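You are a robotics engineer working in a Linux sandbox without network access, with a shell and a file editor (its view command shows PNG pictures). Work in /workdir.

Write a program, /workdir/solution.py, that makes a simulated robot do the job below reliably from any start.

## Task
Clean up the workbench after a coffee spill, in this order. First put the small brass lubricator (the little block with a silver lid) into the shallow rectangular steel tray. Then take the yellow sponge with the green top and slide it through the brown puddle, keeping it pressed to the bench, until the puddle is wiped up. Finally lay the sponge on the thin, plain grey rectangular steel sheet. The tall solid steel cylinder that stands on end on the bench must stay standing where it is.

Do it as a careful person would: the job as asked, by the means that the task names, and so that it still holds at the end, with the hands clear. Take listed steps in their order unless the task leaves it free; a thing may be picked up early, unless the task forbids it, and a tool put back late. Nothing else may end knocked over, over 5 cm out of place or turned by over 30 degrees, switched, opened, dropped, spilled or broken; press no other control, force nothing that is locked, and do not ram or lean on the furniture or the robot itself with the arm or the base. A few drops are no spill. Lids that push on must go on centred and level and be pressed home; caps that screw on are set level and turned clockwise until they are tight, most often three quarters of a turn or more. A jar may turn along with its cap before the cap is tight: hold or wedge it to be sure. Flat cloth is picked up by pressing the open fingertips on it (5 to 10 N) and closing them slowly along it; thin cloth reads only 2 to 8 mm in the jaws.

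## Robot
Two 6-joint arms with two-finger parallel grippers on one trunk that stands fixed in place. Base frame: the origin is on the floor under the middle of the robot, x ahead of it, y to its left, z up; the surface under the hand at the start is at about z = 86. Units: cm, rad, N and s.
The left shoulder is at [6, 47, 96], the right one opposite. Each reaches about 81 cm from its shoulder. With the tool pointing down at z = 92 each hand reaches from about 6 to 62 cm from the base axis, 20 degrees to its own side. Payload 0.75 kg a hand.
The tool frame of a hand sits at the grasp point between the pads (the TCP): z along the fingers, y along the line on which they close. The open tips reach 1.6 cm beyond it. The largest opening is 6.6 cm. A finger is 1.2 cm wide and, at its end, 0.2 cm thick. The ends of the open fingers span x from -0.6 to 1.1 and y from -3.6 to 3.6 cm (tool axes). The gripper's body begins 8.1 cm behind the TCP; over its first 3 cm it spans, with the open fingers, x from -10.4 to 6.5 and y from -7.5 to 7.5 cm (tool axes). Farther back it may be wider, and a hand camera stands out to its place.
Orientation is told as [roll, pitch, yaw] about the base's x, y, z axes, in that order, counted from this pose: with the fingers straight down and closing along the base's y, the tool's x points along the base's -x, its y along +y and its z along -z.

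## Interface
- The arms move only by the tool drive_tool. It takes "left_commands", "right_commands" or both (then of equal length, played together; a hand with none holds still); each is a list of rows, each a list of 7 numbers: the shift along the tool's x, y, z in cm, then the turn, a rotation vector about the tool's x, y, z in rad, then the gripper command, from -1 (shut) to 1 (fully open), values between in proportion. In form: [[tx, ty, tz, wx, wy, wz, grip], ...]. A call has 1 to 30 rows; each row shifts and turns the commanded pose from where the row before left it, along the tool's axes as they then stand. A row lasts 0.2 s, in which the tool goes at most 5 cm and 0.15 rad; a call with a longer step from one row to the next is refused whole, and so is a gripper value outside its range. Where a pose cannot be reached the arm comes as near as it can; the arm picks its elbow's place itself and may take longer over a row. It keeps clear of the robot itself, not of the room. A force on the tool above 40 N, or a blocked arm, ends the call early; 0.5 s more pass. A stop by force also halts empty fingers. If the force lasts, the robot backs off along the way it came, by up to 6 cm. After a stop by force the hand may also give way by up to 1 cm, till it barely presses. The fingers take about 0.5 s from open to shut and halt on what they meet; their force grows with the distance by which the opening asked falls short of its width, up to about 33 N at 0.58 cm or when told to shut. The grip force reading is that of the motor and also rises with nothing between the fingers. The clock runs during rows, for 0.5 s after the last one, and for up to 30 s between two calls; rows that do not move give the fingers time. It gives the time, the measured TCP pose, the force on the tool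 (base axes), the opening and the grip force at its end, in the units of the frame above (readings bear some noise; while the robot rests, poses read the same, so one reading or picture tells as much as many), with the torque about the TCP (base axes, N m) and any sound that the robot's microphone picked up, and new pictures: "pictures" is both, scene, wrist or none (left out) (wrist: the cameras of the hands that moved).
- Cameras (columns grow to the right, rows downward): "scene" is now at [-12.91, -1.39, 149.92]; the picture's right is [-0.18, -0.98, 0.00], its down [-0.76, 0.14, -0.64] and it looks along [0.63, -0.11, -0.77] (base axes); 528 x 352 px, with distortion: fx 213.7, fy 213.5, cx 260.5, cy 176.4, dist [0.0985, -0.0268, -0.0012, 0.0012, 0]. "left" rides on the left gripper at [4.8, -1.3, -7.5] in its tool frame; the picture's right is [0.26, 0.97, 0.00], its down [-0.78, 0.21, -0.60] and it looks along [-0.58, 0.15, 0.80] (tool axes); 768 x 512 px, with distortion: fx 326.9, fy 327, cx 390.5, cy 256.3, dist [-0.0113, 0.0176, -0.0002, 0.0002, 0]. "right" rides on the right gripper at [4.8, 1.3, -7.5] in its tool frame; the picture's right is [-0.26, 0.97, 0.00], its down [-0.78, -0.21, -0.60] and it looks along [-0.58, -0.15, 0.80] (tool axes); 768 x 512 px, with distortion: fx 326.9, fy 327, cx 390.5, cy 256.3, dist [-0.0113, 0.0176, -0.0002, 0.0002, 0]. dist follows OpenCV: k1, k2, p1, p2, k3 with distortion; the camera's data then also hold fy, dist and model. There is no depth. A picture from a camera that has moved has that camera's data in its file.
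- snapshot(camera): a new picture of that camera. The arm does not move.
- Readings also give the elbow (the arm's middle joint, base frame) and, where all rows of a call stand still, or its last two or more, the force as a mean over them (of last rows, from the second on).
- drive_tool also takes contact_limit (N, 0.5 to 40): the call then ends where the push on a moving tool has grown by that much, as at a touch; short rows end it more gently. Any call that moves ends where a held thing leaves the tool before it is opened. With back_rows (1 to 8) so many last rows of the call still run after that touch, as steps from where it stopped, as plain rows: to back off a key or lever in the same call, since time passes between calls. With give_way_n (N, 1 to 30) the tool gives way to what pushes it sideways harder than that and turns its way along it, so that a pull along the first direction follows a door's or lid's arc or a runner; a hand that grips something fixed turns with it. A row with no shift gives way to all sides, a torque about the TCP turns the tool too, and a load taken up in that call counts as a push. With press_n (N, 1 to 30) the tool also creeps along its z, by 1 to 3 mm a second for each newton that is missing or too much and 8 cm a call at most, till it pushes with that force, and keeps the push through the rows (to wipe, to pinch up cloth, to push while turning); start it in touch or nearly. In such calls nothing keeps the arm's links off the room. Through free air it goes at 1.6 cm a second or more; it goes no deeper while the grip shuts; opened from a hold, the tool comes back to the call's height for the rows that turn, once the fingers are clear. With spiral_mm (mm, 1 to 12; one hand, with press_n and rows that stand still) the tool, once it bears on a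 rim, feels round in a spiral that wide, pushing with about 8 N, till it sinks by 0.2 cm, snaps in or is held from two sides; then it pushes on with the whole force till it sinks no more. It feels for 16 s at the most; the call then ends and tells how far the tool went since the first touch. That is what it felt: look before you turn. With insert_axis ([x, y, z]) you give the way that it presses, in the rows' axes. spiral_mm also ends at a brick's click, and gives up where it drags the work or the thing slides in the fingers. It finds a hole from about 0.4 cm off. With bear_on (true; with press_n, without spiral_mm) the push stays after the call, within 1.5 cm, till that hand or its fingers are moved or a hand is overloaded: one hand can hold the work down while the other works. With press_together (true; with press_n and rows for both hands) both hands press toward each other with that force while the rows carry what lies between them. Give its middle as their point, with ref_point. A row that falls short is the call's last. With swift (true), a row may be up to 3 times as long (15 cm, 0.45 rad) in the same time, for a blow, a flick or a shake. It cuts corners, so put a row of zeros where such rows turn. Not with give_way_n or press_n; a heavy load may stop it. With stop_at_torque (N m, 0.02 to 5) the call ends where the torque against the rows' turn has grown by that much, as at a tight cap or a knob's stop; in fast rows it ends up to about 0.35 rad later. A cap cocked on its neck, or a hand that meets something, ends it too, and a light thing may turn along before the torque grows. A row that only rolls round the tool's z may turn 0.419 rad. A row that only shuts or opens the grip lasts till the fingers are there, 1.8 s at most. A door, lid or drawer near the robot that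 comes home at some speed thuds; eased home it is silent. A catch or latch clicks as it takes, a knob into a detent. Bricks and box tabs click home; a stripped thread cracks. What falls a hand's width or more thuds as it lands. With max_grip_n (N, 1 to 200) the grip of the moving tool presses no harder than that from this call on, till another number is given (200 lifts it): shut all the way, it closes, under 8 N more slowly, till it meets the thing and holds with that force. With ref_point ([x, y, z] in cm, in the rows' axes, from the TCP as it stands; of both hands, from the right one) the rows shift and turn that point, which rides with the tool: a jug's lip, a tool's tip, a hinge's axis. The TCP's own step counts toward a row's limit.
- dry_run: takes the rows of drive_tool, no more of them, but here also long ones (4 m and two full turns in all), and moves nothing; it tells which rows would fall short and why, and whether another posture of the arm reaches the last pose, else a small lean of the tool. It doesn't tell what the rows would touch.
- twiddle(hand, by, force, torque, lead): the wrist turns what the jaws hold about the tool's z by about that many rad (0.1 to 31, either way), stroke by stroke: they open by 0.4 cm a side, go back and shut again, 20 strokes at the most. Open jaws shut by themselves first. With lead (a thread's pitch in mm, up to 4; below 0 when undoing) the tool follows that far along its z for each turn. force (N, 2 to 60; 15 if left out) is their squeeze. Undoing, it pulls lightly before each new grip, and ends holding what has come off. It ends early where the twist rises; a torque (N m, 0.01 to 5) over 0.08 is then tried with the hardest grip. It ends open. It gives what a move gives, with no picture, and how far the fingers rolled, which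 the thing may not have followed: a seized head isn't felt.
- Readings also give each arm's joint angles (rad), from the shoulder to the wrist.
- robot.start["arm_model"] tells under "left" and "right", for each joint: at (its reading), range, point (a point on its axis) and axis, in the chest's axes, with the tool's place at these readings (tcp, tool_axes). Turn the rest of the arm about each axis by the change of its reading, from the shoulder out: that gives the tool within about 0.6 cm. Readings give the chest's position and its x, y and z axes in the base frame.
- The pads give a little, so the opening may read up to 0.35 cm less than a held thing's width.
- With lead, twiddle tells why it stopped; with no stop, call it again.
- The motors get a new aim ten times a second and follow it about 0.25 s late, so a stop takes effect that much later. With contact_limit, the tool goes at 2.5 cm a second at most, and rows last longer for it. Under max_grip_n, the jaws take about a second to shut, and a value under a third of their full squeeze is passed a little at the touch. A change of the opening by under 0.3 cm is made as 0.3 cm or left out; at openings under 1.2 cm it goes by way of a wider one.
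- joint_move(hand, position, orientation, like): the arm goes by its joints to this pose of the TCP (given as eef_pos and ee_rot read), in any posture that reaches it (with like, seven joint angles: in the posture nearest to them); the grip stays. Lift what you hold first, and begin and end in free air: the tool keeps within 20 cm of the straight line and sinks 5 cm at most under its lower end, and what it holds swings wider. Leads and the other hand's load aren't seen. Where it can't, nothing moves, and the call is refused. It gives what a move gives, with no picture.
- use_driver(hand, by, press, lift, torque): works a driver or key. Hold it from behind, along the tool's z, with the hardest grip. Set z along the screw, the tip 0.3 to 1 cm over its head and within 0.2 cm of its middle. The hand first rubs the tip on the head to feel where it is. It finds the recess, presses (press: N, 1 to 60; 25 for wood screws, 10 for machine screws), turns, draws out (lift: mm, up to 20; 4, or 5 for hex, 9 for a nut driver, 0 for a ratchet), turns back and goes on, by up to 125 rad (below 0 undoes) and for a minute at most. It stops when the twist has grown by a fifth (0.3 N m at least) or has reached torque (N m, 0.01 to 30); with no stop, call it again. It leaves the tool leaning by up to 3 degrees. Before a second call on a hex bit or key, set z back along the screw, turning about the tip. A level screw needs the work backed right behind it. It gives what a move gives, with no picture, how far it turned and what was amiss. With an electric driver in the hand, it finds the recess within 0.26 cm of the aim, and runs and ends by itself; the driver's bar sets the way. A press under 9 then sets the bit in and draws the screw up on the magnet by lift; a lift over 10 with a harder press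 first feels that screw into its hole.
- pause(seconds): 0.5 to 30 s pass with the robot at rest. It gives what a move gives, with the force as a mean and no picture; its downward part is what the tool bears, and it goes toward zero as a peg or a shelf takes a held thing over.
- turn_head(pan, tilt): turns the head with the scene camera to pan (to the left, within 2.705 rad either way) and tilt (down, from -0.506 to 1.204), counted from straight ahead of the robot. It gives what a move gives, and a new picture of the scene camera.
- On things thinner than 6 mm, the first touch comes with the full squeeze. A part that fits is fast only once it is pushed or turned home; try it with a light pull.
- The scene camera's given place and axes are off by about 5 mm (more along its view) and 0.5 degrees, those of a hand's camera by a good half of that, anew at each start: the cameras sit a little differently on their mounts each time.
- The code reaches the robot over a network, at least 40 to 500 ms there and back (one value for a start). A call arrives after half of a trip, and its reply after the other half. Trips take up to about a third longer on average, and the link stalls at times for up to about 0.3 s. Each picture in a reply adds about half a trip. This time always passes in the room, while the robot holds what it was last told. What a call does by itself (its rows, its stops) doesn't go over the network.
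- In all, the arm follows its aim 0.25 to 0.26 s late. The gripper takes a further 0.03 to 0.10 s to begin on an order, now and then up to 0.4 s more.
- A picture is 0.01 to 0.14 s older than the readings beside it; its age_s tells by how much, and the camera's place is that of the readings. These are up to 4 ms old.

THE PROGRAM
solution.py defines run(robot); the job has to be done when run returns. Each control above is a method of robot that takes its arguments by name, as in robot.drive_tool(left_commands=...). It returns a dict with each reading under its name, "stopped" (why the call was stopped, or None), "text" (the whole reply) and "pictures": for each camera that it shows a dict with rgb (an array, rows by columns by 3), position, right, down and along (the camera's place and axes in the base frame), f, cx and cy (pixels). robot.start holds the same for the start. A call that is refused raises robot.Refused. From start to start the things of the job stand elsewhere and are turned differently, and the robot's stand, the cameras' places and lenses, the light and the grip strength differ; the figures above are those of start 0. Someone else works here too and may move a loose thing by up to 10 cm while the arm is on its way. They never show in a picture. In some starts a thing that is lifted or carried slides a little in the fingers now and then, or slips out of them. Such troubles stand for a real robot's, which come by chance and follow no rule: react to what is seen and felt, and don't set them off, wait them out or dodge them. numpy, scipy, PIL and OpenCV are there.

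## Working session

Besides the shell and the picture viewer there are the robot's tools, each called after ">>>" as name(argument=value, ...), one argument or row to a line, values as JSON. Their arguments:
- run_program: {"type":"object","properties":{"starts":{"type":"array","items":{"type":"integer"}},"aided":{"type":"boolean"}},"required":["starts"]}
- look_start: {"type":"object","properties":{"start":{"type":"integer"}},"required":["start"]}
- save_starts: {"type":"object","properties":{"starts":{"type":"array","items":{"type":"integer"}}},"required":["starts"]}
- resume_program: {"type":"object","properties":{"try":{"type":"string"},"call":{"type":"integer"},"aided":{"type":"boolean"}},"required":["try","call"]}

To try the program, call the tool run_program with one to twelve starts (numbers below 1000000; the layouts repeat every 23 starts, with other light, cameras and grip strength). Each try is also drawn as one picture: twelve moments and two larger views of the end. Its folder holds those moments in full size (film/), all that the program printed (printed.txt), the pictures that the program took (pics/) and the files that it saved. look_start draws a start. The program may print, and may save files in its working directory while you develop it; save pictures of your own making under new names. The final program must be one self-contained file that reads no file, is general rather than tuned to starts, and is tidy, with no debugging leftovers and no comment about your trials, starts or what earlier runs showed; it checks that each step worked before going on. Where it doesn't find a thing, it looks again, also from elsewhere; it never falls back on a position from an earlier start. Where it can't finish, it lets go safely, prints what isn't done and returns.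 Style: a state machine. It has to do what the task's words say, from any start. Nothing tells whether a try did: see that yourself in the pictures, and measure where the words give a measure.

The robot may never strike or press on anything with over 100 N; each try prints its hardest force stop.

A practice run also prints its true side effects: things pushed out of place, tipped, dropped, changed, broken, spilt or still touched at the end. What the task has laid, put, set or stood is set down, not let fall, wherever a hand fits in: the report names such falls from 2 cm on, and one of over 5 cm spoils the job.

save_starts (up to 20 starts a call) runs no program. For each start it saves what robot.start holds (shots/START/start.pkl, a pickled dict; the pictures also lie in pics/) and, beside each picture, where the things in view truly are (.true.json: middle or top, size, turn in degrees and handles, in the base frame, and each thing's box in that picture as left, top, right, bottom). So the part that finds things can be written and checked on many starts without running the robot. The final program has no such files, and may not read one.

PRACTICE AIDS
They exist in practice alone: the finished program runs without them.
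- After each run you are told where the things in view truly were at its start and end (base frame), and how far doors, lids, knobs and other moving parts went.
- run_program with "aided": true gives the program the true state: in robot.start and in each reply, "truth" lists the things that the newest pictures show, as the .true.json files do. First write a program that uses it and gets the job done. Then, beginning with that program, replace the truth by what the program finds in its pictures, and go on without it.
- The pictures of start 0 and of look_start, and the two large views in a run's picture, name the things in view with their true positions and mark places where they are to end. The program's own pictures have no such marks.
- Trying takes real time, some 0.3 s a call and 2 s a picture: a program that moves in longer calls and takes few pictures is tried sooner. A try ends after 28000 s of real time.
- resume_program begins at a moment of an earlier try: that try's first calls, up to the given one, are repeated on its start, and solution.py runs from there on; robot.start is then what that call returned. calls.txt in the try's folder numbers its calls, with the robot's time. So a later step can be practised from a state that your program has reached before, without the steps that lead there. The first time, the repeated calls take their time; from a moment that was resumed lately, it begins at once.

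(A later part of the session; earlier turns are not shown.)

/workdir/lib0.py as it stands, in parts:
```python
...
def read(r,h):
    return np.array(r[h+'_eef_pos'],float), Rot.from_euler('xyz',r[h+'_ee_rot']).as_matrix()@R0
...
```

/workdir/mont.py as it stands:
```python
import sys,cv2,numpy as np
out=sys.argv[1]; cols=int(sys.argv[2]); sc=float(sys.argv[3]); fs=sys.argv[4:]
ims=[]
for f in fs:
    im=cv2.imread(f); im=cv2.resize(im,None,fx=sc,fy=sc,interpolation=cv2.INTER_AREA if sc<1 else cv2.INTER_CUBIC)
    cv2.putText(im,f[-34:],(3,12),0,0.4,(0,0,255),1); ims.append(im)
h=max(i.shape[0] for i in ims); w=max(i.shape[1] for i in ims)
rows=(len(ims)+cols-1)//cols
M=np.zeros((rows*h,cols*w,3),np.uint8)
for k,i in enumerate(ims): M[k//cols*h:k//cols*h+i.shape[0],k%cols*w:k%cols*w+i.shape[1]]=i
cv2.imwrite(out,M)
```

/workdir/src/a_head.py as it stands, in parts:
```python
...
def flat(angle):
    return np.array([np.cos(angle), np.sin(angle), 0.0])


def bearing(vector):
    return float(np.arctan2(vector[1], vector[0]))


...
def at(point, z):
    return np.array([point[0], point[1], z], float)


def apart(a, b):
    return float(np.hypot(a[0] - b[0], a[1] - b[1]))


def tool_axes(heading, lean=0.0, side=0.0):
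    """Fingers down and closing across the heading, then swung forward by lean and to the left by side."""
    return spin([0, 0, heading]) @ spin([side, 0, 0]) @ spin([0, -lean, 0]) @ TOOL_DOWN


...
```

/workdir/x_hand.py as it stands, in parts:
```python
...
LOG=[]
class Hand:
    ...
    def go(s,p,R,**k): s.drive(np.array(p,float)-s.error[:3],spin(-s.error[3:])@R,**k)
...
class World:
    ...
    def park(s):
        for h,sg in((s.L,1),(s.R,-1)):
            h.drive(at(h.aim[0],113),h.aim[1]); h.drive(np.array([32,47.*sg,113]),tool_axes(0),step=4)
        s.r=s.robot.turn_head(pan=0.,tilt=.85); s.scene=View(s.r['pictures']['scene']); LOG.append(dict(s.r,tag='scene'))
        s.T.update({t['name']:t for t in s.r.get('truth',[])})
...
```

View /workdir/v/m1.png

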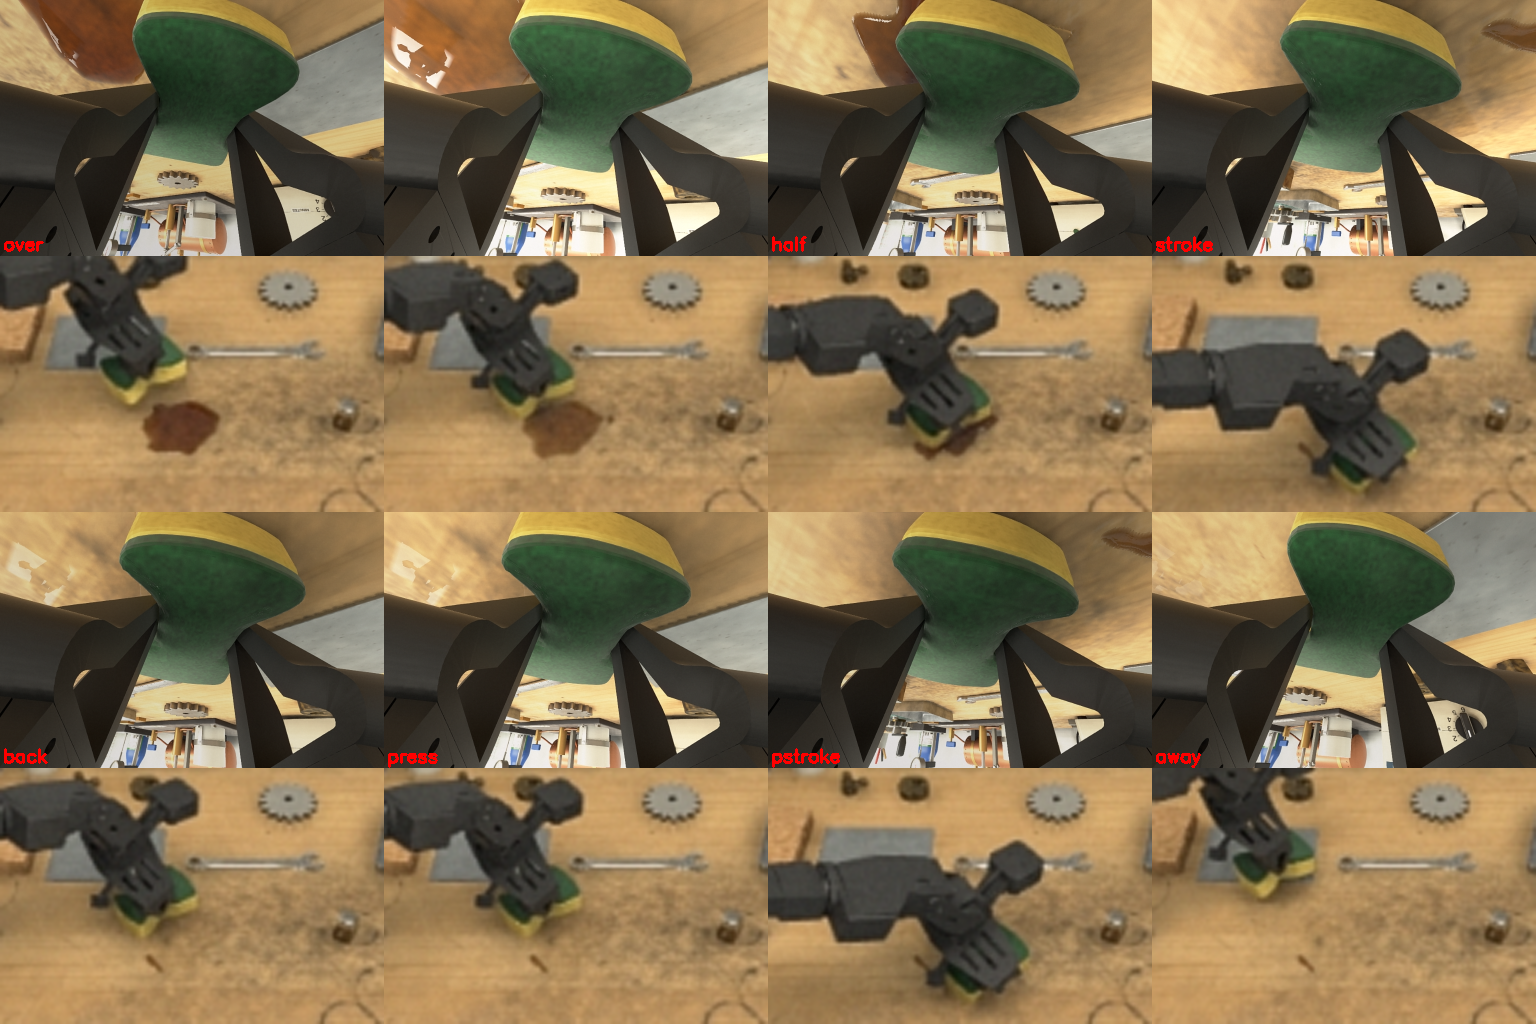

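```bash
cd /workdir; cat > e4.py <<'E'
def run(robot):
    W=World(robot); W.park(); h=W.R
    c=np.array(W.T['brass lubricator']['centre']); rad=bearing(c-[6,-47,0])
    far=max(0,apart(c,[6,-47])-52)
    h.go(at(c-(5+far)*flat(rad),108),tool_axes(rad,0),pic='both',tag='hi',step=4)
    h.go(at(c-(5+far)*flat(rad),99),tool_axes(rad,0.2),pic='wrist',tag='mid')
    h.go(at(c-(2+far)*flat(rad),94),tool_axes(rad,0.35),pic='wrist',tag='low')
    W.r=robot.snapshot(camera='scene'); LOG.append(dict(W.r,tag='snap')); print(list(W.r))
    pickle.dump(LOG,open('log.pkl','wb'))
E
cat src/a_head.py src/b_view.py x_hand.py e4.py > solution.py
```

```text
(no output)
```

>>> run_program(
  starts=[1,2,3,4,5,6,7,8,9,10,11,12],
  aided=true,
)

```text
start 1: the program ran to its end; ended at 15 s after 9 calls; force stops 0; side effects: sponge was laid on the spill, not wiped over it; picture: runs/006_start1/film.png
truly, at the start (base frame, cm): brass lubricator middle [30.2, -11.0, 87.5], turned -165.0 degrees; steel parts tray middle [45.4, -21.7, 87.1], turned -177.0 degrees; sponge middle [33.7, 17.5, 87.6]; steel tender panel middle [51.1, 16.1, 86.1], turned -176.0 degrees; steel billet middle [45.1, -44.6, 93.0], turned -54.0 degrees; 15 mm spanner middle [52.0, -4.5, 86.4], turned -88.0 degrees; sanding block middle [55.5, 29.5, 87.5], turned -2.0 degrees
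truly, at the end (base frame, cm): brass lubricator middle [30.2, -11.0, 87.5], turned -165.0 degrees; steel parts tray middle [45.4, -21.7, 87.1], turned -177.0 degrees; sponge middle [33.7, 17.5, 87.6]; steel tender panel middle [51.1, 16.1, 86.1], turned -176.0 degrees; steel billet middle [45.1, -44.6, 93.0], turned -54.0 degrees; 15 mm spanner middle [52.0, -4.5, 86.4], turned -88.0 degrees; hammer middle [51.5, 66.0, 87.6], turned -88.0 degrees; top tool chest drawer middle [41.6, -29.0, 66.5], slid to 0.0 (shut 0.0, open 37.5); new change gear middle [65.0, -10.0, 86.6], turned -90.0 degrees; sanding block middle [55.5, 29.5, 87.5], turned -2.0 degrees; bronze bush middle [63.0, 47.0, 88.2], slid to 0.0 (shut 0.0, open 1.3); gear with a started bush middle [63.0, 47.0, 87.0], turned -90.0 degrees; bronze bush middle [63.0, 38.0, 88.2], slid to 0.0 (shut 0.0, open 1.3); gear with a started bush middle [63.0, 38.0, 87.0], turned -90.0 degrees; spoke's cross strip middle [63.0, 59.0, 86.4], turned to 0.0 degrees (shut 0.0, open 360.0); spoke with an unset rivet middle [63.0, 59.0, 86.5], turned -85.0 degrees
truly, parts that move: bronze bush slides from 0 (shut) to 13 (open) mm: 0 at the start, 0 to 0 on the way, 0 at the end; spoke's cross strip turns from 0 (shut) to 360 (open) degrees: 0 at the start, 0 to 0 on the way, 0 at the end; mesh rig crank turns from 0 (shut) to 360 (open) degrees: 0 at the start, 0 to 0 on the way, 0 at the end; top tool chest drawer slides from 0 (shut) to 375 (open) mm: 0 at the start, 0 to 0 on the way, 0 at the end
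hi t=11.8 true=[ 27.23 -15.5  108.13] p-cmd=[-0.18 -0.35  0.13] rot=[ 0.29  0.01 -0.68] F=[-9.2, -12.7, -10.4] w=6.6 gf=0.0 
mid t=13.4 true=[ 27.49 -15.2   98.55] p-cmd=[ 0.08 -0.05 -0.45] rot=[-1.08  0.46 -0.33] F=[9.5, 14.3, 2.3] w=6.6 gf=0.0 
low t=14.7 true=[ 29.2  -12.59  94.86] p-cmd=[0.12 0.07 0.86] rot=[ 0.56 -0.5   0.08] F=[-0.2, 2.4, 6.3] w=6.6 gf=0.2 
['stopped', 'text', 'taken', 'truth', 'pictures']

start 2: the program ran to its end; ended at 16 s after 9 calls; force stops 0; side effects: sponge was laid on the spill, not wiped over it; picture: runs/006_start2/film.png
truly, at the start (base frame, cm): brass lubricator middle [36.3, -16.3, 87.5], turned 15.0 degrees; steel parts tray middle [57.4, -32.7, 87.1], turned 40.0 degrees; sponge middle [44.1, 19.7, 87.6]; steel tender panel middle [57.1, 10.1, 86.1], turned 92.0 degrees; steel billet middle [46.7, -49.4, 93.0], turned -120.0 degrees; 15 mm spanner middle [57.0, -9.5, 86.4], turned -88.0 degrees; sanding block middle [60.5, 24.5, 87.5], turned -2.0 degrees
truly, at the end (base frame, cm): brass lubricator middle [36.3, -16.3, 87.5], turned 15.0 degrees; steel parts tray middle [57.4, -32.7, 87.1], turned 40.0 degrees; sponge middle [44.1, 19.7, 87.6]; steel tender panel middle [57.1, 10.1, 86.1], turned 92.0 degrees; steel billet middle [46.7, -49.4, 93.0], turned -120.0 degrees; 15 mm spanner middle [57.0, -9.5, 86.4], turned -88.0 degrees; top tool chest drawer middle [46.6, -34.0, 66.5], slid to 0.0 (shut 0.0, open 37.5); hammer middle [56.5, 61.0, 87.6], turned -88.0 degrees; new change gear middle [70.0, -15.0, 86.6], turned -90.0 degrees; bronze bush middle [68.0, 42.0, 88.2], slid to 0.0 (shut 0.0, open 1.3); second tool chest drawer middle [46.6, -34.0, 54.9], slid to 0.0 (shut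 0.0, open 37.5); mesh rig crank middle [66.0, -49.1, 90.0], turned to 0.0 degrees (shut 0.0, open 360.0); sanding block middle [60.5, 24.5, 87.5], turned -2.0 degrees; gear with a started bush middle [68.0, 42.0, 87.0], turned -90.0 degrees; drilled steel strake middle [60.2, 70.8, 86.4], turned -88.0 degrees; spoke's cross strip middle [68.0, 54.0, 86.4], turned to 0.0 degrees (shut 0.0, open 360.0)
truly, parts that move: mesh rig crank turns from 0 (shut) to 360 (open) degrees: 0 at the start, 0 to 0 on the way, 0 at the end; bronze bush slides from 0 (shut) to 13 (open) mm: 0 at the start, 0 to 0 on the way, 0 at the end; spoke's cross strip turns from 0 (shut) to 360 (open) degrees: 0 at the start, 0 to 0 on the way, 0 at the end; top tool chest drawer slides from 0 (shut) to 375 (open) mm: 0 at the start, 0 to 0 on the way, 0 at the end; second tool chest drawer slides from 0 (shut) to 375 (open) mm: 0 at the start, 0 to 0 on the way, 0 at the end
hi t=12.0 true=[ 32.36 -20.48 108.25] p-cmd=[-0.43 -0.62  0.25] rot=[ 0.2   0.04 -0.46] F=[-10.3, -11.2, -6.8] w=6.6 gf=0.1 
mid t=13.9 true=[ 32.76 -19.81  98.61] p-cmd=[-0.03  0.05 -0.39] rot=[-0.9   1.05  0.08] F=[12.2, 12.6, 2.1] w=6.6 gf=0.1 
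low t=15.4 true=[ 34.82 -17.72  94.74] p-cmd=[-0.08  0.    0.74] rot=[ 0.33 -0.32  0.12] F=[0.5, 1.9, 6.8] w=6.6 gf=0.1 
['stopped', 'text', 'taken', 'truth', 'pictures']

start 3: the program ran to its end; ended at 16 s after 9 calls; force stops 0; side effects: sponge was laid on the spill, not wiped over it; picture: runs/006_start3/film.png
truly, at the start (base frame, cm): brass lubricator middle [35.3, -12.0, 87.5], turned -34.0 degrees; steel parts tray middle [59.5, -31.8, 87.1], turned 54.0 degrees; sponge middle [29.0, 8.6, 87.6]; steel tender panel middle [51.3, 13.1, 86.1], turned 4.0 degrees; steel billet middle [46.4, -49.7, 93.0], turned 176.0 degrees; 15 mm spanner middle [52.0, -9.5, 86.4], turned -88.0 degrees; sanding block middle [55.5, 24.5, 87.5], turned -2.0 degrees; new change gear middle [65.0, -15.0, 86.6], turned -90.0 degrees; oily eccentric middle [68.0, 7.0, 86.8], turned -40.0 degrees; top tool chest drawer middle [41.6, -34.0, 66.5], slid to 0.0 (shut 0.0, open 37.5)
truly, at the end (base frame, cm): brass lubricator middle [35.3, -12.0, 87.5], turned -34.0 degrees; steel parts tray middle [59.5, -31.8, 87.1], turned 54.0 degrees; sponge middle [29.0, 8.6, 87.6]; steel tender panel middle [51.3, 13.1, 86.1], turned 4.0 degrees; steel billet middle [46.4, -49.7, 93.0], turned 176.0 degrees; 15 mm spanner middle [52.0, -9.5, 86.4], turned -88.0 degrees; hammer middle [51.5, 61.0, 87.6], turned -88.0 degrees; new change gear middle [65.0, -15.0, 86.6], turned -90.0 degrees; top tool chest drawer middle [41.6, -34.0, 66.5], slid to 0.0 (shut 0.0, open 37.5); bronze bush middle [63.0, 42.0, 88.2], slid to 0.0 (shut 0.0, open 1.3); gear with a started bush middle [63.0, 42.0, 87.0], turned -90.0 degrees; oily eccentric middle [68.0, 7.0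, 86.8], turned -40.0 degrees; spoke's cross strip middle [63.0, 54.0, 86.4], turned to 0.0 degrees (shut 0.0, open 360.0); sanding block middle [55.5, 24.5, 87.5], turned -2.0 degrees; spoke with an unset rivet middle [63.0, 54.0, 86.5], turned -85.0 degrees; bronze bush middle [63.0, 33.0, 88.2], slid to 0.0 (shut 0.0, open 1.3)
truly, parts that move: top tool chest drawer slides from 0 (shut) to 375 (open) mm: 0 at the start, 0 to 0 on the way, 0 at the end; bronze bush slides from 0 (shut) to 13 (open) mm: 0 at the start, 0 to 0 on the way, 0 at the end; spoke's cross strip turns from 0 (shut) to 360 (open) degrees: 0 at the start, 0 to 0 on the way, 0 at the end; mesh rig crank turns from 0 (shut) to 360 (open) degrees: 0 at the start, 0 to 0 on the way, 0 at the end
hi t=11.9 true=[ 31.98 -16.36 108.32] p-cmd=[-0.11 -0.53  0.32] rot=[ 0.22 -0.18 -0.56] F=[-9.4, -12.0, -8.9] w=6.59 gf=0.0 
mid t=13.6 true=[ 32.3  -15.76  98.41] p-cmd=[ 0.21  0.07 -0.59] rot=[-1.26  0.91 -0.07] F=[11.6, 12.4, 1.9] w=6.59 gf=0.0 
low t=14.9 true=[ 34.15 -13.51  94.85] p-cmd=[0.13 0.02 0.85] rot=[ 0.35 -0.29 -0.16] F=[1.7, 1.4, 6.5] w=6.59 gf=0.0 
['stopped', 'text', 'taken', 'truth', 'pictures']

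start 4: the program ran to its end; ended at 16 s after 9 calls; force stops 0; side effects: sponge was laid on the spill, not wiped over it; picture: runs/006_start4/film.png
truly, at the start (base frame, cm): brass lubricator middle [38.1, -3.5, 87.5], turned 2.0 degrees; steel parts tray middle [51.6, -21.2, 87.1], turned -82.0 degrees; sponge middle [44.1, 32.9, 87.6]; steel tender panel middle [55.0, 19.0, 86.1], turned -90.0 degrees; steel billet middle [33.4, -39.1, 93.0], turned 112.0 degrees; 15 mm spanner middle [52.0, 0.5, 86.4], turned -88.0 degrees; sanding block middle [55.5, 34.5, 87.5], turned -2.0 degrees; oily eccentric middle [68.0, 17.0, 86.8], turned -40.0 degrees; new change gear middle [65.0, -5.0, 86.6], turned -90.0 degrees; sooty clack valve middle [68.4, 26.2, 87.8], turned -60.0 degrees; bronze bush middle [63.0, 43.0, 88.2], slid to 0.0 (shut 0.0, open 1.3); gear with a started bush middle [63.0, 43.0, 87.0], turned -90.0 degrees
truly, at the end (base frame, cm): brass lubricator middle [38.1, -3.5, 87.5], turned 2.0 degrees; steel parts tray middle [51.6, -21.2, 87.1], turned -82.0 degrees; sponge middle [44.1, 32.9, 87.6]; steel tender panel middle [55.0, 19.0, 86.1], turned -90.0 degrees; steel billet middle [33.4, -39.1, 93.0], turned 112.0 degrees; 15 mm spanner middle [52.0, 0.5, 86.4], turned -88.0 degrees; new change gear middle [65.0, -5.0, 86.6], turned -90.0 degrees; top tool chest drawer middle [41.6, -24.0, 66.5], slid to 0.0 (shut 0.0, open 37.5); hammer middle [51.5, 71.0, 87.6], turned -88.0 degrees; sanding block middle [55.5, 34.5, 87.5], turned -2.0 degrees; bronze bush middle [63.0, 43.0, 88.2], slid to 0.0 (shut 0.0, open 1.3); bronze bush middle [63.0, 52.0, 88.2], slid to 0.0 (shut 0.0, open 1.3); gear with a started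 bush middle [63.0, 43.0, 87.0], turned -90.0 degrees; gear with a started bush middle [63.0, 52.0, 87.0], turned -90.0 degrees; oily eccentric middle [68.0, 17.0, 86.8], turned -40.0 degrees; mesh rig crank middle [61.0, -39.1, 90.0], turned to 0.0 degrees (shut 0.0, open 360.0)
truly, parts that move: bronze bush slides from 0 (shut) to 13 (open) mm: 0 at the start, 0 to 0 on the way, 0 at the end; spoke's cross strip turns from 0 (shut) to 360 (open) degrees: 0 at the start, 0 to 0 on the way, 0 at the end; mesh rig crank turns from 0 (shut) to 360 (open) degrees: 0 at the start, 0 to 0 on the way, 0 at the end; top tool chest drawer slides from 0 (shut) to 375 (open) mm: 0 at the start, 0 to 0 on the way, 0 at the end
hi t=12.4 true=[ 33.92  -9.55 108.28] p-cmd=[ 0.01 -0.37  0.28] rot=[ 0.37  0.01 -0.4 ] F=[-13.8, -19.0, -14.9] w=6.59 gf=0.0 
mid t=14.1 true=[34.19 -9.06 98.08] p-cmd=[ 0.28  0.12 -0.92] rot=[-1.21  0.97 -0.16] F=[13.6, 15.7, 3.5] w=6.59 gf=0.0 
low t=15.5 true=[35.88 -6.7  94.99] p-cmd=[0.19 0.07 0.99] rot=[ 0.52 -0.26 -0.25] F=[2.4, 2.9, 6.1] w=6.59 gf=0.1 
['stopped', 'text', 'taken', 'truth', 'pictures']

start 5: the program ran to its end; ended at 13 s after 9 calls; force stops 0; side effects: sponge was laid on the spill, not wiped over it; picture: runs/006_start5/film.png
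truly, at the start (base frame, cm): brass lubricator middle [34.0, -12.3, 87.5], turned 76.0 degrees; steel parts tray middle [58.5, -26.1, 87.1], turned 168.0 degrees; sponge middle [34.5, 20.4, 87.6]; steel tender panel middle [52.7, 21.1, 86.1], turned -8.0 degrees; steel billet middle [40.7, -29.3, 93.0], turned 19.0 degrees; 15 mm spanner middle [52.0, 0.5, 86.4], turned -88.0 degrees; sanding block middle [55.5, 34.5, 87.5], turned -2.0 degrees; new change gear middle [65.0, -5.0, 86.6], turned -90.0 degrees
truly, at the end (base frame, cm): brass lubricator middle [34.0, -12.3, 87.5], turned 76.0 degrees; steel parts tray middle [58.5, -26.1, 87.1], turned 168.0 degrees; sponge middle [34.5, 20.4, 87.6]; steel tender panel middle [52.7, 21.1, 86.1], turned -8.0 degrees; steel billet middle [40.7, -29.3, 93.0], turned 19.0 degrees; 15 mm spanner middle [52.0, 0.5, 86.4], turned -88.0 degrees; top tool chest drawer middle [41.6, -24.0, 66.5], slid to 0.0 (shut 0.0, open 37.5); hammer middle [51.5, 71.0, 87.6], turned -88.0 degrees; new change gear middle [65.0, -5.0, 86.6], turned -90.0 degrees; sanding block middle [55.5, 34.5, 87.5], turned -2.0 degrees; mesh rig crank middle [61.0, -39.1, 90.0], turned to 0.0 degrees (shut 0.0, open 360.0); bronze bush middle [63.0, 52.0, 88.2], slid to 0.0 (shut 0.0, open 1.3); bronze bush middle [63.0, 43.0, 88.2], slid to 0.0 (shut 0.0, open 1.3); gear with a started bush middle [63.0, 52.0, 87.0], turned -90.0 degrees; gear with a started bush middle [63.0, 43.0, 87.0], turned -90.0 degrees; thin slide block middle [71.0, -30.0, 86.5], turned -86.0 degrees
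truly, parts that move: bronze bush slides from 0 (shut) to 13 (open) mm: 0 at the start, 0 to 0 on the way, 0 at the end; spoke's cross strip turns from 0 (shut) to 360 (open) degrees: 0 at the start, 0 to 0 on the way, 0 at the end; mesh rig crank turns from 0 (shut) to 360 (open) degrees: 0 at the start, 0 to 0 on the way, 0 at the end; top tool chest drawer slides from 0 (shut) to 375 (open) mm: 0 at the start, 0 to 0 on the way, 0 at the end
hi t=10.7 true=[ 30.76 -16.72 108.3 ] p-cmd=[-0.1  -0.53  0.3 ] rot=[ 0.13 -0.03 -0.51] F=[-9.2, -10.8, -9.0] w=6.59 gf=0.1 
mid t=11.9 true=[ 30.9  -16.06  98.83] p-cmd=[ 0.04  0.13 -0.17] rot=[-0.98  0.79 -0.11] F=[10.4, 10.5, 0.6] w=6.59 gf=0.0 
low t=13.0 true=[ 32.73 -13.79  95.03] p-cmd=[-0.01  0.07  1.03] rot=[ 0.47 -0.52 -0.26] F=[1.7, 0.5, 6.0] w=6.59 gf=0.1 
['stopped', 'text', 'taken', 'truth', 'pictures']

start 6: the program ran to its end; ended at 17 s after 9 calls; force stops 0; side effects: sponge was laid on the spill, not wiped over it; picture: runs/006_start6/film.png
truly, at the start (base frame, cm): brass lubricator middle [30.6, -5.3, 87.5], turned 14.0 degrees; steel parts tray middle [44.8, -25.9, 87.1], turned -10.0 degrees; sponge middle [34.6, 31.0, 87.6]; steel tender panel middle [56.9, 21.2, 86.1], turned 85.0 degrees; steel billet middle [43.7, -38.1, 93.0], turned 138.0 degrees; 15 mm spanner middle [52.0, 0.5, 86.4], turned -88.0 degrees; sanding block middle [55.5, 34.5, 87.5], turned -2.0 degrees; oily eccentric middle [68.0, 17.0, 86.8], turned -40.0 degrees; sooty clack valve middle [68.4, 26.3, 87.8], turned -60.0 degrees; new change gear middle [65.0, -5.0, 86.6], turned -90.0 degrees
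truly, at the end (base frame, cm): brass lubricator middle [30.6, -5.3, 87.5], turned 14.0 degrees; steel parts tray middle [44.8, -25.9, 87.1], turned -10.0 degrees; sponge middle [34.6, 31.0, 87.6]; steel tender panel middle [56.9, 21.2, 86.1], turned 85.0 degrees; steel billet middle [43.7, -38.1, 93.0], turned 138.0 degrees; 15 mm spanner middle [52.0, 0.5, 86.4], turned -88.0 degrees; hammer middle [51.5, 71.0, 87.6], turned -88.0 degrees; top tool chest drawer middle [41.6, -24.0, 66.5], slid to 0.0 (shut 0.0, open 37.5); new change gear middle [65.0, -5.0, 86.6], turned -90.0 degrees; sanding block middle [55.5, 34.5, 87.5], turned -2.0 degrees; bronze bush middle [63.0, 43.0, 88.2], slid to 0.0 (shut 0.0, open 1.3); bronze bush middle [63.0, 52.0, 88.2], slid to 0.0 (shut 0.0, open 1.3); gear with a started bush middle [63.0, 43.0, 87.0], turned -90.0 degrees; gear with a started bush middle [63.0, 52.0, 87.0], turned -90.0 degrees; spoke's cross strip middle [63.0, 64.0, 86.4], turned to 0.0 degrees (shut 0.0, open 360.0); spoke with an unset rivet middle [63.0, 64.0, 86.5], turned -85.0 degrees
truly, parts that move: bronze bush slides from 0 (shut) to 13 (open) mm: 0 at the start, 0 to 0 on the way, 0 at the end; spoke's cross strip turns from 0 (shut) to 360 (open) degrees: 0 at the start, 0 to 0 on the way, 0 at the end; mesh rig crank turns from 0 (shut) to 360 (open) degrees: 0 at the start, 0 to 0 on the way, 0 at the end; top tool chest drawer slides from 0 (shut) to 375 (open) mm: 0 at the start, 0 to 0 on the way, 0 at the end
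hi t=12.4 true=[ 28.29 -10.15 108.4 ] p-cmd=[ 0.23 -0.54  0.4 ] rot=[ 0.3  -0.05 -0.5 ] F=[-8.1, -13.9, -8.7] w=6.61 gf=0.0 
mid t=14.3 true=[28.33 -9.79 98.53] p-cmd=[ 0.27 -0.18 -0.47] rot=[-1.49  0.75 -0.18] F=[8.7, 14.0, 1.4] w=6.61 gf=0.0 
low t=15.7 true=[29.79 -7.28 94.74] p-cmd=[ 0.21 -0.26  0.74] rot=[ 0.39 -0.36 -0.32] F=[0.6, 1.4, 5.8] w=6.61 gf=0.0 
['stopped', 'text', 'taken', 'truth', 'pictures']

start 7: the program ran to its end; ended at 15 s after 9 calls; force stops 0; side effects: sponge was laid on the spill, not wiped over it; picture: runs/006_start7/film.png
truly, at the start (base frame, cm): brass lubricator middle [28.0, -0.8, 87.5], turned -120.0 degrees; steel parts tray middle [60.6, -25.0, 87.1], turned -176.0 degrees; sponge middle [30.1, 27.0, 87.6]; steel tender panel middle [52.7, 18.2, 86.1], turned -1.0 degrees; steel billet middle [36.7, -27.4, 93.0], turned -23.0 degrees; 15 mm spanner middle [52.0, -4.5, 86.4], turned -88.0 degrees; sanding block middle [55.5, 29.5, 87.5], turned -2.0 degrees; new change gear middle [65.0, -10.0, 86.6], turned -90.0 degrees
truly, at the end (base frame, cm): brass lubricator middle [28.0, -0.8, 87.5], turned -120.0 degrees; steel parts tray middle [60.6, -25.0, 87.1], turned -176.0 degrees; sponge middle [30.1, 27.0, 87.6]; steel tender panel middle [52.7, 18.2, 86.1], turned -1.0 degrees; steel billet middle [36.7, -27.4, 93.0], turned -23.0 degrees; 15 mm spanner middle [52.0, -4.5, 86.4], turned -88.0 degrees; hammer middle [51.5, 66.0, 87.6], turned -88.0 degrees; sanding block middle [55.5, 29.5, 87.5], turned -2.0 degrees; new change gear middle [65.0, -10.0, 86.6], turned -90.0 degrees; bronze bush middle [63.0, 47.0, 88.2], slid to 0.0 (shut 0.0, open 1.3); gear with a started bush middle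 [63.0, 47.0, 87.0], turned -90.0 degrees; bronze bush middle [63.0, 38.0, 88.2], slid to 0.0 (shut 0.0, open 1.3); top tool chest drawer middle [41.6, -29.0, 66.5], slid to 0.0 (shut 0.0, open 37.5); gear with a started bush middle [63.0, 38.0, 87.0], turned -90.0 degrees; spoke's cross strip middle [63.0, 59.0, 86.4], turned to 0.0 degrees (shut 0.0, open 360.0); spoke with an unset rivet middle [63.0, 59.0, 86.5], turned -85.0 degrees
truly, parts that move: bronze bush slides from 0 (shut) to 13 (open) mm: 0 at the start, 0 to 0 on the way, 0 at the end; spoke's cross strip turns from 0 (shut) to 360 (open) degrees: 0 at the start, 0 to 0 on the way, 0 at the end; mesh rig crank turns from 0 (shut) to 360 (open) degrees: 0 at the start, 0 to 0 on the way, 0 at the end; top tool chest drawer slides from 0 (shut) to 375 (open) mm: 0 at the start, 0 to 0 on the way, 0 at the end
hi t=12.1 true=[ 25.68  -5.71 108.25] p-cmd=[-0.17 -0.4   0.25] rot=[ 0.31 -0.15 -0.42] F=[-8.5, -17.9, -12.1] w=6.6 gf=0.1 
mid t=13.6 true=[25.92 -5.11 98.38] p-cmd=[ 0.07  0.2  -0.62] rot=[-1.29  0.61  0.15] F=[8.1, 17.3, 2.4] w=6.6 gf=0.1 
low t=14.9 true=[27.15 -2.6  95.01] p-cmd=[0.01 0.01 1.01] rot=[ 0.29 -0.2   0.25] F=[0.3, 3.5, 6.0] w=6.6 gf=0.1 
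['stopped', 'text', 'taken', 'truth', 'pictures']

start 8: the program ran to its end; ended at 13 s after 9 calls; force stops 0; side effects: sponge was laid on the spill, not wiped over it; picture: runs/006_start8/film.png
truly, at the start (base frame, cm): brass lubricator middle [34.8, -4.4, 87.5], turned 23.0 degrees; steel parts tray middle [45.1, -29.0, 87.1], turned -127.0 degrees; sponge middle [41.9, 22.0, 87.6]; steel tender panel middle [55.0, 14.0, 86.1], turned -90.0 degrees; steel billet middle [58.9, -35.4, 93.0], turned 89.0 degrees; 15 mm spanner middle [52.0, -4.5, 86.4], turned -88.0 degrees; new change gear middle [65.0, -10.0, 86.6], turned -90.0 degrees; sanding block middle [55.5, 29.5, 87.5], turned -2.0 degrees
truly, at the end (base frame, cm): brass lubricator middle [34.8, -4.4, 87.5], turned 23.0 degrees; steel parts tray middle [45.1, -29.0, 87.1], turned -127.0 degrees; sponge middle [41.9, 22.0, 87.6]; steel tender panel middle [55.0, 14.0, 86.1], turned -90.0 degrees; steel billet middle [58.9, -35.4, 93.0], turned 89.0 degrees; 15 mm spanner middle [52.0, -4.5, 86.4], turned -88.0 degrees; hammer middle [51.5, 66.0, 87.6], turned -88.0 degrees; new change gear middle [65.0, -10.0, 86.6], turned -90.0 degrees; top tool chest drawer middle [41.6, -29.0, 66.5], slid to 0.0 (shut 0.0, open 37.5); sanding block middle [55.5, 29.5, 87.5], turned -2.0 degrees; bronze bush middle [63.0, 47.0, 88.2], slid to 0.0 (shut 0.0, open 1.3); oily eccentric middle [68.0, 12.0, 86.8], turned -40.0 degrees; gear with a started bush middle [63.0, 47.0, 87.0], turned -90.0 degrees; bronze bush middle [63.0, 38.0, 88.2], slid to 0.0 (shut 0.0, open 1.3); gear with a started bush middle [63.0, 38.0, 87.0], turned -90.0 degrees; spoke's cross strip middle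 [63.0, 59.0, 86.4], turned to 0.0 degrees (shut 0.0, open 360.0)
truly, parts that move: bronze bush slides from 0 (shut) to 13 (open) mm: 0 at the start, 0 to 0 on the way, 0 at the end; spoke's cross strip turns from 0 (shut) to 360 (open) degrees: 0 at the start, 0 to 0 on the way, 0 at the end; mesh rig crank turns from 0 (shut) to 360 (open) degrees: 0 at the start, 0 to 0 on the way, 0 at the end; top tool chest drawer slides from 0 (shut) to 375 (open) mm: 0 at the start, 0 to 0 on the way, 0 at the end
hi t=10.4 true=[ 31.84  -8.64 108.22] p-cmd=[-0.16 -0.1   0.22] rot=[ 0.3  -0.07 -0.42] F=[-10.8, -16.4, -10.2] w=6.6 gf=0.0 
mid t=11.9 true=[32.1  -8.5  97.95] p-cmd=[ 0.1   0.04 -1.05] rot=[-1.19  0.8  -0.02] F=[11.1, 15.3, 2.3] w=6.6 gf=0.0 
low t=12.9 true=[33.87 -5.97 94.79] p-cmd=[0.19 0.09 0.79] rot=[ 0.26 -0.43  0.07] F=[1.9, 1.1, 5.8] w=6.6 gf=0.1 
['stopped', 'text', 'taken', 'truth', 'pictures']

start 9: the program ran to its end; ended at 15 s after 9 calls; force stops 0; side effects: sponge was laid on the spill, not wiped over it; picture: runs/006_start9/film.png
truly, at the start (base frame, cm): brass lubricator middle [41.0, 4.8, 87.5], turned -24.0 degrees; steel parts tray middle [49.4, -17.0, 87.1], turned 177.0 degrees; sponge middle [39.0, 29.7, 87.6]; steel tender panel middle [55.0, 25.3, 86.1], turned -96.0 degrees; steel billet middle [36.3, -30.0, 93.0], turned 0.0 degrees; 15 mm spanner middle [52.0, 5.5, 86.4], turned -88.0 degrees; sanding block middle [55.5, 39.5, 87.5], turned -2.0 degrees; oily eccentric middle [68.0, 22.0, 86.8], turned -40.0 degrees; new change gear middle [65.0, 0.0, 86.6], turned -90.0 degrees; top tool chest drawer middle [41.6, -19.0, 66.5], slid to 0.0 (shut 0.0, open 37.5); sooty clack valve middle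 [68.4, 31.2, 87.8], turned -60.0 degrees
truly, at the end (base frame, cm): brass lubricator middle [41.0, 4.8, 87.5], turned -24.0 degrees; steel parts tray middle [49.4, -17.0, 87.1], turned 177.0 degrees; sponge middle [39.0, 29.7, 87.6]; steel tender panel middle [55.0, 25.3, 86.1], turned -96.0 degrees; steel billet middle [36.3, -30.0, 93.0], turned 0.0 degrees; 15 mm spanner middle [52.0, 5.5, 86.4], turned -88.0 degrees; top tool chest drawer middle [41.6, -19.0, 66.5], slid to 0.0 (shut 0.0, open 37.5); new change gear middle [65.0, 0.0, 86.6], turned -90.0 degrees; sanding block middle [55.5, 39.5, 87.5], turned -2.0 degrees; hammer middle [51.5, 76.0, 87.6], turned -88.0 degrees; mesh rig crank middle [61.0, -34.1, 90.0], turned to 0.0 degrees (shut 0.0, open 360.0); bronze bush middle [63.0, 48.0, 88.2], slid to 0.0 (shut 0.0, open 1.3); gear with a started bush middle [63.0, 48.0, 87.0], turned -90.0 degrees; bronze bush middle [63.0, 57.0, 88.2], slid to 0.0 (shut 0.0, open 1.3); gear with a started bush middle [63.0, 57.0, 87.0], turned -90.0 degrees; thin slide block middle [71.0, -25.0, 86.5], turned -86.0 degrees
truly, parts that move: top tool chest drawer slides from 0 (shut) to 375 (open) mm: 0 at the start, 0 to 0 on the way, 0 at the end; bronze bush slides from 0 (shut) to 13 (open) mm: 0 at the start, 0 to 0 on the way, 0 at the end; mesh rig crank turns from 0 (shut) to 360 (open) degrees: 0 at the start, 0 to 0 on the way, 0 at the end
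hi t=11.7 true=[ 32.11  -8.58 108.34] p-cmd=[-0.2  -0.52  0.34] rot=[ 0.49  0.01 -0.38] F=[-12.5, -18.2, -11.6] w=6.6 gf=0.1 
mid t=13.3 true=[32.38 -8.11 97.89] p-cmd=[ 0.07 -0.05 -1.11] rot=[-1.25  0.91  0.03] F=[10.8, 16.6, 2.6] w=6.6 gf=0.0 
low t=14.4 true=[33.89 -5.53 95.1 ] p-cmd=[-0.1   0.04  1.1 ] rot=[ 0.68 -0.33  0.06] F=[0.3, 1.5, 5.3] w=6.6 gf=0.0 
['stopped', 'text', 'taken', 'truth', 'pictures']

start 10: the program ran to its end; ended at 14 s after 9 calls; force stops 0; side effects: sponge was laid on the spill, not wiped over it; picture: runs/006_start10/film.png
truly, at the start (base frame, cm): brass lubricator middle [32.8, -13.2, 87.5], turned 150.0 degrees; steel parts tray middle [47.9, -30.8, 87.1], turned -168.0 degrees; sponge middle [43.8, 16.9, 87.6]; steel tender panel middle [55.0, 9.0, 86.1], turned -90.0 degrees; steel billet middle [37.7, -44.0, 93.0], turned 38.0 degrees; 15 mm spanner middle [52.0, -9.5, 86.4], turned -88.0 degrees; sanding block middle [55.5, 24.5, 87.5], turned -2.0 degrees; new change gear middle [65.0, -15.0, 86.6], turned -90.0 degrees; oily eccentric middle [68.0, 7.0, 86.8], turned -40.0 degrees
truly, at the end (base frame, cm): brass lubricator middle [32.8, -13.2, 87.5], turned 150.0 degrees; steel parts tray middle [47.9, -30.8, 87.1], turned -168.0 degrees; sponge middle [43.8, 16.9, 87.6]; steel tender panel middle [55.0, 9.0, 86.1], turned -90.0 degrees; steel billet middle [37.7, -44.0, 93.0], turned 38.0 degrees; 15 mm spanner middle [52.0, -9.5, 86.4], turned -88.0 degrees; hammer middle [51.5, 61.0, 87.6], turned -88.0 degrees; new change gear middle [65.0, -15.0, 86.6], turned -90.0 degrees; top tool chest drawer middle [41.6, -34.0, 66.5], slid to 0.0 (shut 0.0, open 37.5); bronze bush middle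 [63.0, 42.0, 88.2], slid to 0.0 (shut 0.0, open 1.3); gear with a started bush middle [63.0, 42.0, 87.0], turned -90.0 degrees; spoke's cross strip middle [63.0, 54.0, 86.4], turned to 0.0 degrees (shut 0.0, open 360.0); spoke with an unset rivet middle [63.0, 54.0, 86.5], turned -85.0 degrees; sanding block middle [55.5, 24.5, 87.5], turned -2.0 degrees; drilled steel strake middle [55.2, 70.8, 86.4], turned -88.0 degrees; bronze bush middle [63.0, 33.0, 88.2], slid to 0.0 (shut 0.0, open 1.3)
truly, parts that move: spoke's cross strip turns from 0 (shut) to 360 (open) degrees: 0 at the start, 0 to 0 on the way, 0 at the end; bronze bush slides from 0 (shut) to 13 (open) mm: 0 at the start, 0 to 0 on the way, 0 at the end; mesh rig crank turns from 0 (shut) to 360 (open) degrees: 0 at the start, 0 to 0 on the way, 0 at the end; top tool chest drawer slides from 0 (shut) to 375 (open) mm: 0 at the start, 0 to 0 on the way, 0 at the end
hi t=10.9 true=[ 29.53 -17.55 108.12] p-cmd=[-0.16 -0.43  0.12] rot=[ 0.18 -0.14 -0.48] F=[-9.0, -12.5, -9.4] w=6.59 gf=0.0 
mid t=12.2 true=[ 29.86 -17.07  98.48] p-cmd=[ 0.17  0.05 -0.52] rot=[-0.85  0.68  0.03] F=[9.9, 14.0, 2.7] w=6.59 gf=0.1 
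low t=13.3 true=[ 31.72 -14.81  94.84] p-cmd=[ 0.16 -0.04  0.84] rot=[ 0.43 -0.47  0.17] F=[1.3, 2.6, 6.8] w=6.59 gf=0.0 
['stopped', 'text', 'taken', 'truth', 'pictures']

start 11: the program ran to its end; ended at 14 s after 9 calls; force stops 0; side effects: sponge was laid on the spill, not wiped over it; picture: runs/006_start11/film.png
truly, at the start (base frame, cm): brass lubricator middle [41.4, -5.8, 87.5], turned 2.0 degrees; steel parts tray middle [55.9, -23.4, 87.1], turned -126.0 degrees; sponge middle [38.1, 23.6, 87.6]; steel tender panel middle [54.0, 18.5, 86.1], turned -2.0 degrees; steel billet middle [43.0, -22.8, 93.0], turned 69.0 degrees; 15 mm spanner middle [52.0, 0.5, 86.4], turned -88.0 degrees; sanding block middle [55.5, 34.5, 87.5], turned -2.0 degrees
truly, at the end (base frame, cm): brass lubricator middle [41.4, -5.8, 87.5], turned 2.0 degrees; steel parts tray middle [55.9, -23.4, 87.1], turned -126.0 degrees; sponge middle [38.1, 23.6, 87.6]; steel tender panel middle [54.0, 18.5, 86.1], turned -2.0 degrees; steel billet middle [43.0, -22.8, 93.0], turned 69.0 degrees; 15 mm spanner middle [52.0, 0.5, 86.4], turned -88.0 degrees; new change gear middle [65.0, -5.0, 86.6], turned -90.0 degrees; top tool chest drawer middle [41.6, -24.0, 66.5], slid to 0.0 (shut 0.0, open 37.5); hammer middle [51.5, 71.0, 87.6], turned -88.0 degrees; sanding block middle [55.5, 34.5, 87.5], turned -2.0 degrees; thin slide block middle [71.0, -30.0, 86.5], turned -86.0 degrees; bronze bush middle [63.0, 43.0, 88.2], slid to 0.0 (shut 0.0, open 1.3); bronze bush middle [63.0, 52.0, 88.2], slid to 0.0 (shut 0.0, open 1.3); oily eccentric middle [68.0, 17.0, 86.8], turned -40.0 degrees; gear with a started bush middle [63.0, 43.0, 87.0], turned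 -90.0 degrees; gear with a started bush middle [63.0, 52.0, 87.0], turned -90.0 degrees
truly, parts that move: bronze bush slides from 0 (shut) to 13 (open) mm: 0 at the start, 0 to 0 on the way, 0 at the end; spoke's cross strip turns from 0 (shut) to 360 (open) degrees: 0 at the start, 0 to 0 on the way, 0 at the end; mesh rig crank turns from 0 (shut) to 360 (open) degrees: 0 at the start, 0 to 0 on the way, 0 at the end; top tool chest drawer slides from 0 (shut) to 375 (open) mm: 0 at the start, 0 to 0 on the way, 0 at the end
hi t=11.2 true=[ 36.67 -11.68 108.27] p-cmd=[ 0.04 -0.33  0.27] rot=[ 0.33 -0.06 -0.4 ] F=[-13.6, -15.4, -10.0] w=6.6 gf=0.1 
mid t=12.7 true=[ 36.75 -11.37  98.06] p-cmd=[ 0.12 -0.02 -0.94] rot=[-0.93  0.95 -0.09] F=[14.1, 14.5, 2.6] w=6.6 gf=0.0 
low t=13.7 true=[38.63 -9.2  94.78] p-cmd=[ 0.04 -0.12  0.78] rot=[ 0.38 -0.26 -0.21] F=[1.6, 1.8, 6.4] w=6.6 gf=0.1 
['stopped', 'text', 'taken', 'truth', 'pictures']

start 12: the program ran to its end; ended at 16 s after 9 calls; force stops 0; side effects: sponge was laid on the spill, not wiped over it; picture: runs/006_start12/film.png
truly, at the start (base frame, cm): brass lubricator middle [31.5, -2.4, 87.5], turned 71.0 degrees; steel parts tray middle [58.9, -30.0, 87.1], turned -117.0 degrees; sponge middle [28.3, 30.8, 87.6]; steel tender panel middle [53.5, 13.8, 86.1], turned 3.0 degrees; steel billet middle [35.9, -47.9, 93.0], turned -72.0 degrees; 15 mm spanner middle [52.0, -4.5, 86.4], turned -88.0 degrees; sanding block middle [55.5, 29.5, 87.5], turned -2.0 degrees; new change gear middle [65.0, -10.0, 86.6], turned -90.0 degrees; top tool chest drawer middle [41.6, -29.0, 66.5], slid to 0.0 (shut 0.0, open 37.5); mesh rig crank middle [61.0, -44.1, 90.0], turned to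 0.0 degrees (shut 0.0, open 360.0); oily eccentric middle [68.0, 12.0, 86.8], turned -40.0 degrees
truly, at the end (base frame, cm): brass lubricator middle [31.5, -2.4, 87.5], turned 71.0 degrees; steel parts tray middle [58.9, -30.0, 87.1], turned -117.0 degrees; sponge middle [28.3, 30.8, 87.6]; steel tender panel middle [53.5, 13.8, 86.1], turned 3.0 degrees; steel billet middle [35.9, -47.9, 93.0], turned -72.0 degrees; 15 mm spanner middle [52.0, -4.5, 86.4], turned -88.0 degrees; hammer middle [51.5, 66.0, 87.6], turned -88.0 degrees; new change gear middle [65.0, -10.0, 86.6], turned -90.0 degrees; sanding block middle [55.5, 29.5, 87.5], turned -2.0 degrees; top tool chest drawer middle [41.6, -29.0, 66.5], slid to 0.0 (shut 0.0, open 37.5); bronze bush middle [63.0, 47.0, 88.2], slid to 0.0 (shut 0.0, open 1.3); gear with a started bush middle [63.0, 47.0, 87.0], turned -90.0 degrees; bronze bush middle [63.0, 38.0, 88.2], slid to 0.0 (shut 0.0, open 1.3); gear with a started bush middle [63.0, 38.0, 87.0], turned -90.0 degrees; oily eccentric middle [68.0, 12.0, 86.8], turned -40.0 degrees; spoke's cross strip middle [63.0, 59.0, 86.4], turned to 0.0 degrees (shut 0.0, open 360.0)
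truly, parts that move: top tool chest drawer slides from 0 (shut) to 375 (open) mm: 0 at the start, 0 to 0 on the way, 0 at the end; mesh rig crank turns from 0 (shut) to 360 (open) degrees: 0 at the start, 0 to 0 on the way, 0 at the end; bronze bush slides from 0 (shut) to 13 (open) mm: 0 at the start, 0 to 0 on the way, 0 at the end; spoke's cross strip turns from 0 (shut) to 360 (open) degrees: 0 at the start, 0 to 0 on the way, 0 at the end
hi t=12.3 true=[ 29.24  -7.1  108.27] p-cmd=[ 0.22 -0.36  0.27] rot=[ 0.29 -0.3  -0.42] F=[-10.1, -19.1, -11.4] w=6.6 gf=0.0 
mid t=13.9 true=[29.37 -6.85 97.89] p-cmd=[ 0.35 -0.11 -1.11] rot=[-1.68  0.76  0.  ] F=[10.0, 17.0, 1.1] w=6.6 gf=0.0 
low t=15.3 true=[30.6  -4.33 94.79] p-cmd=[ 0.09 -0.19  0.79] rot=[ 0.26 -0.46 -0.12] F=[1.8, 1.5, 6.5] w=6.6 gf=0.0 
['stopped', 'text', 'taken', 'truth', 'pictures']
```

```bash
cd /workdir
sed -i 's/; print(list(W.r))//; s/,tag=.\(hi\|mid\|low\)./,tag=""/' e4.py; python3 - <<'E'
s=open('e4.py').read()
s=s.replace("    W.r=robot.snapshot(camera='scene'); LOG.append(dict(W.r,tag='snap'))\n","")
open('e4.py','w').write(s)
E
cat e4.py; cat src/a_head.py src/b_view.py x_hand.py e4.py > solution.py
```

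```text
def run(robot):
    W=World(robot); W.park(); h=W.R
    c=np.array(W.T['brass lubricator']['centre']); rad=bearing(c-[6,-47,0])
    far=max(0,apart(c,[6,-47])-52)
    h.go(at(c-(5+far)*flat(rad),108),tool_axes(rad,0),pic='both',tag="",step=4)
    h.go(at(c-(5+far)*flat(rad),99),tool_axes(rad,0.2),pic='wrist',tag="")
    h.go(at(c-(2+far)*flat(rad),94),tool_axes(rad,0.35),pic='wrist',tag="")
    pickle.dump(LOG,open('log.pkl','wb'))
```

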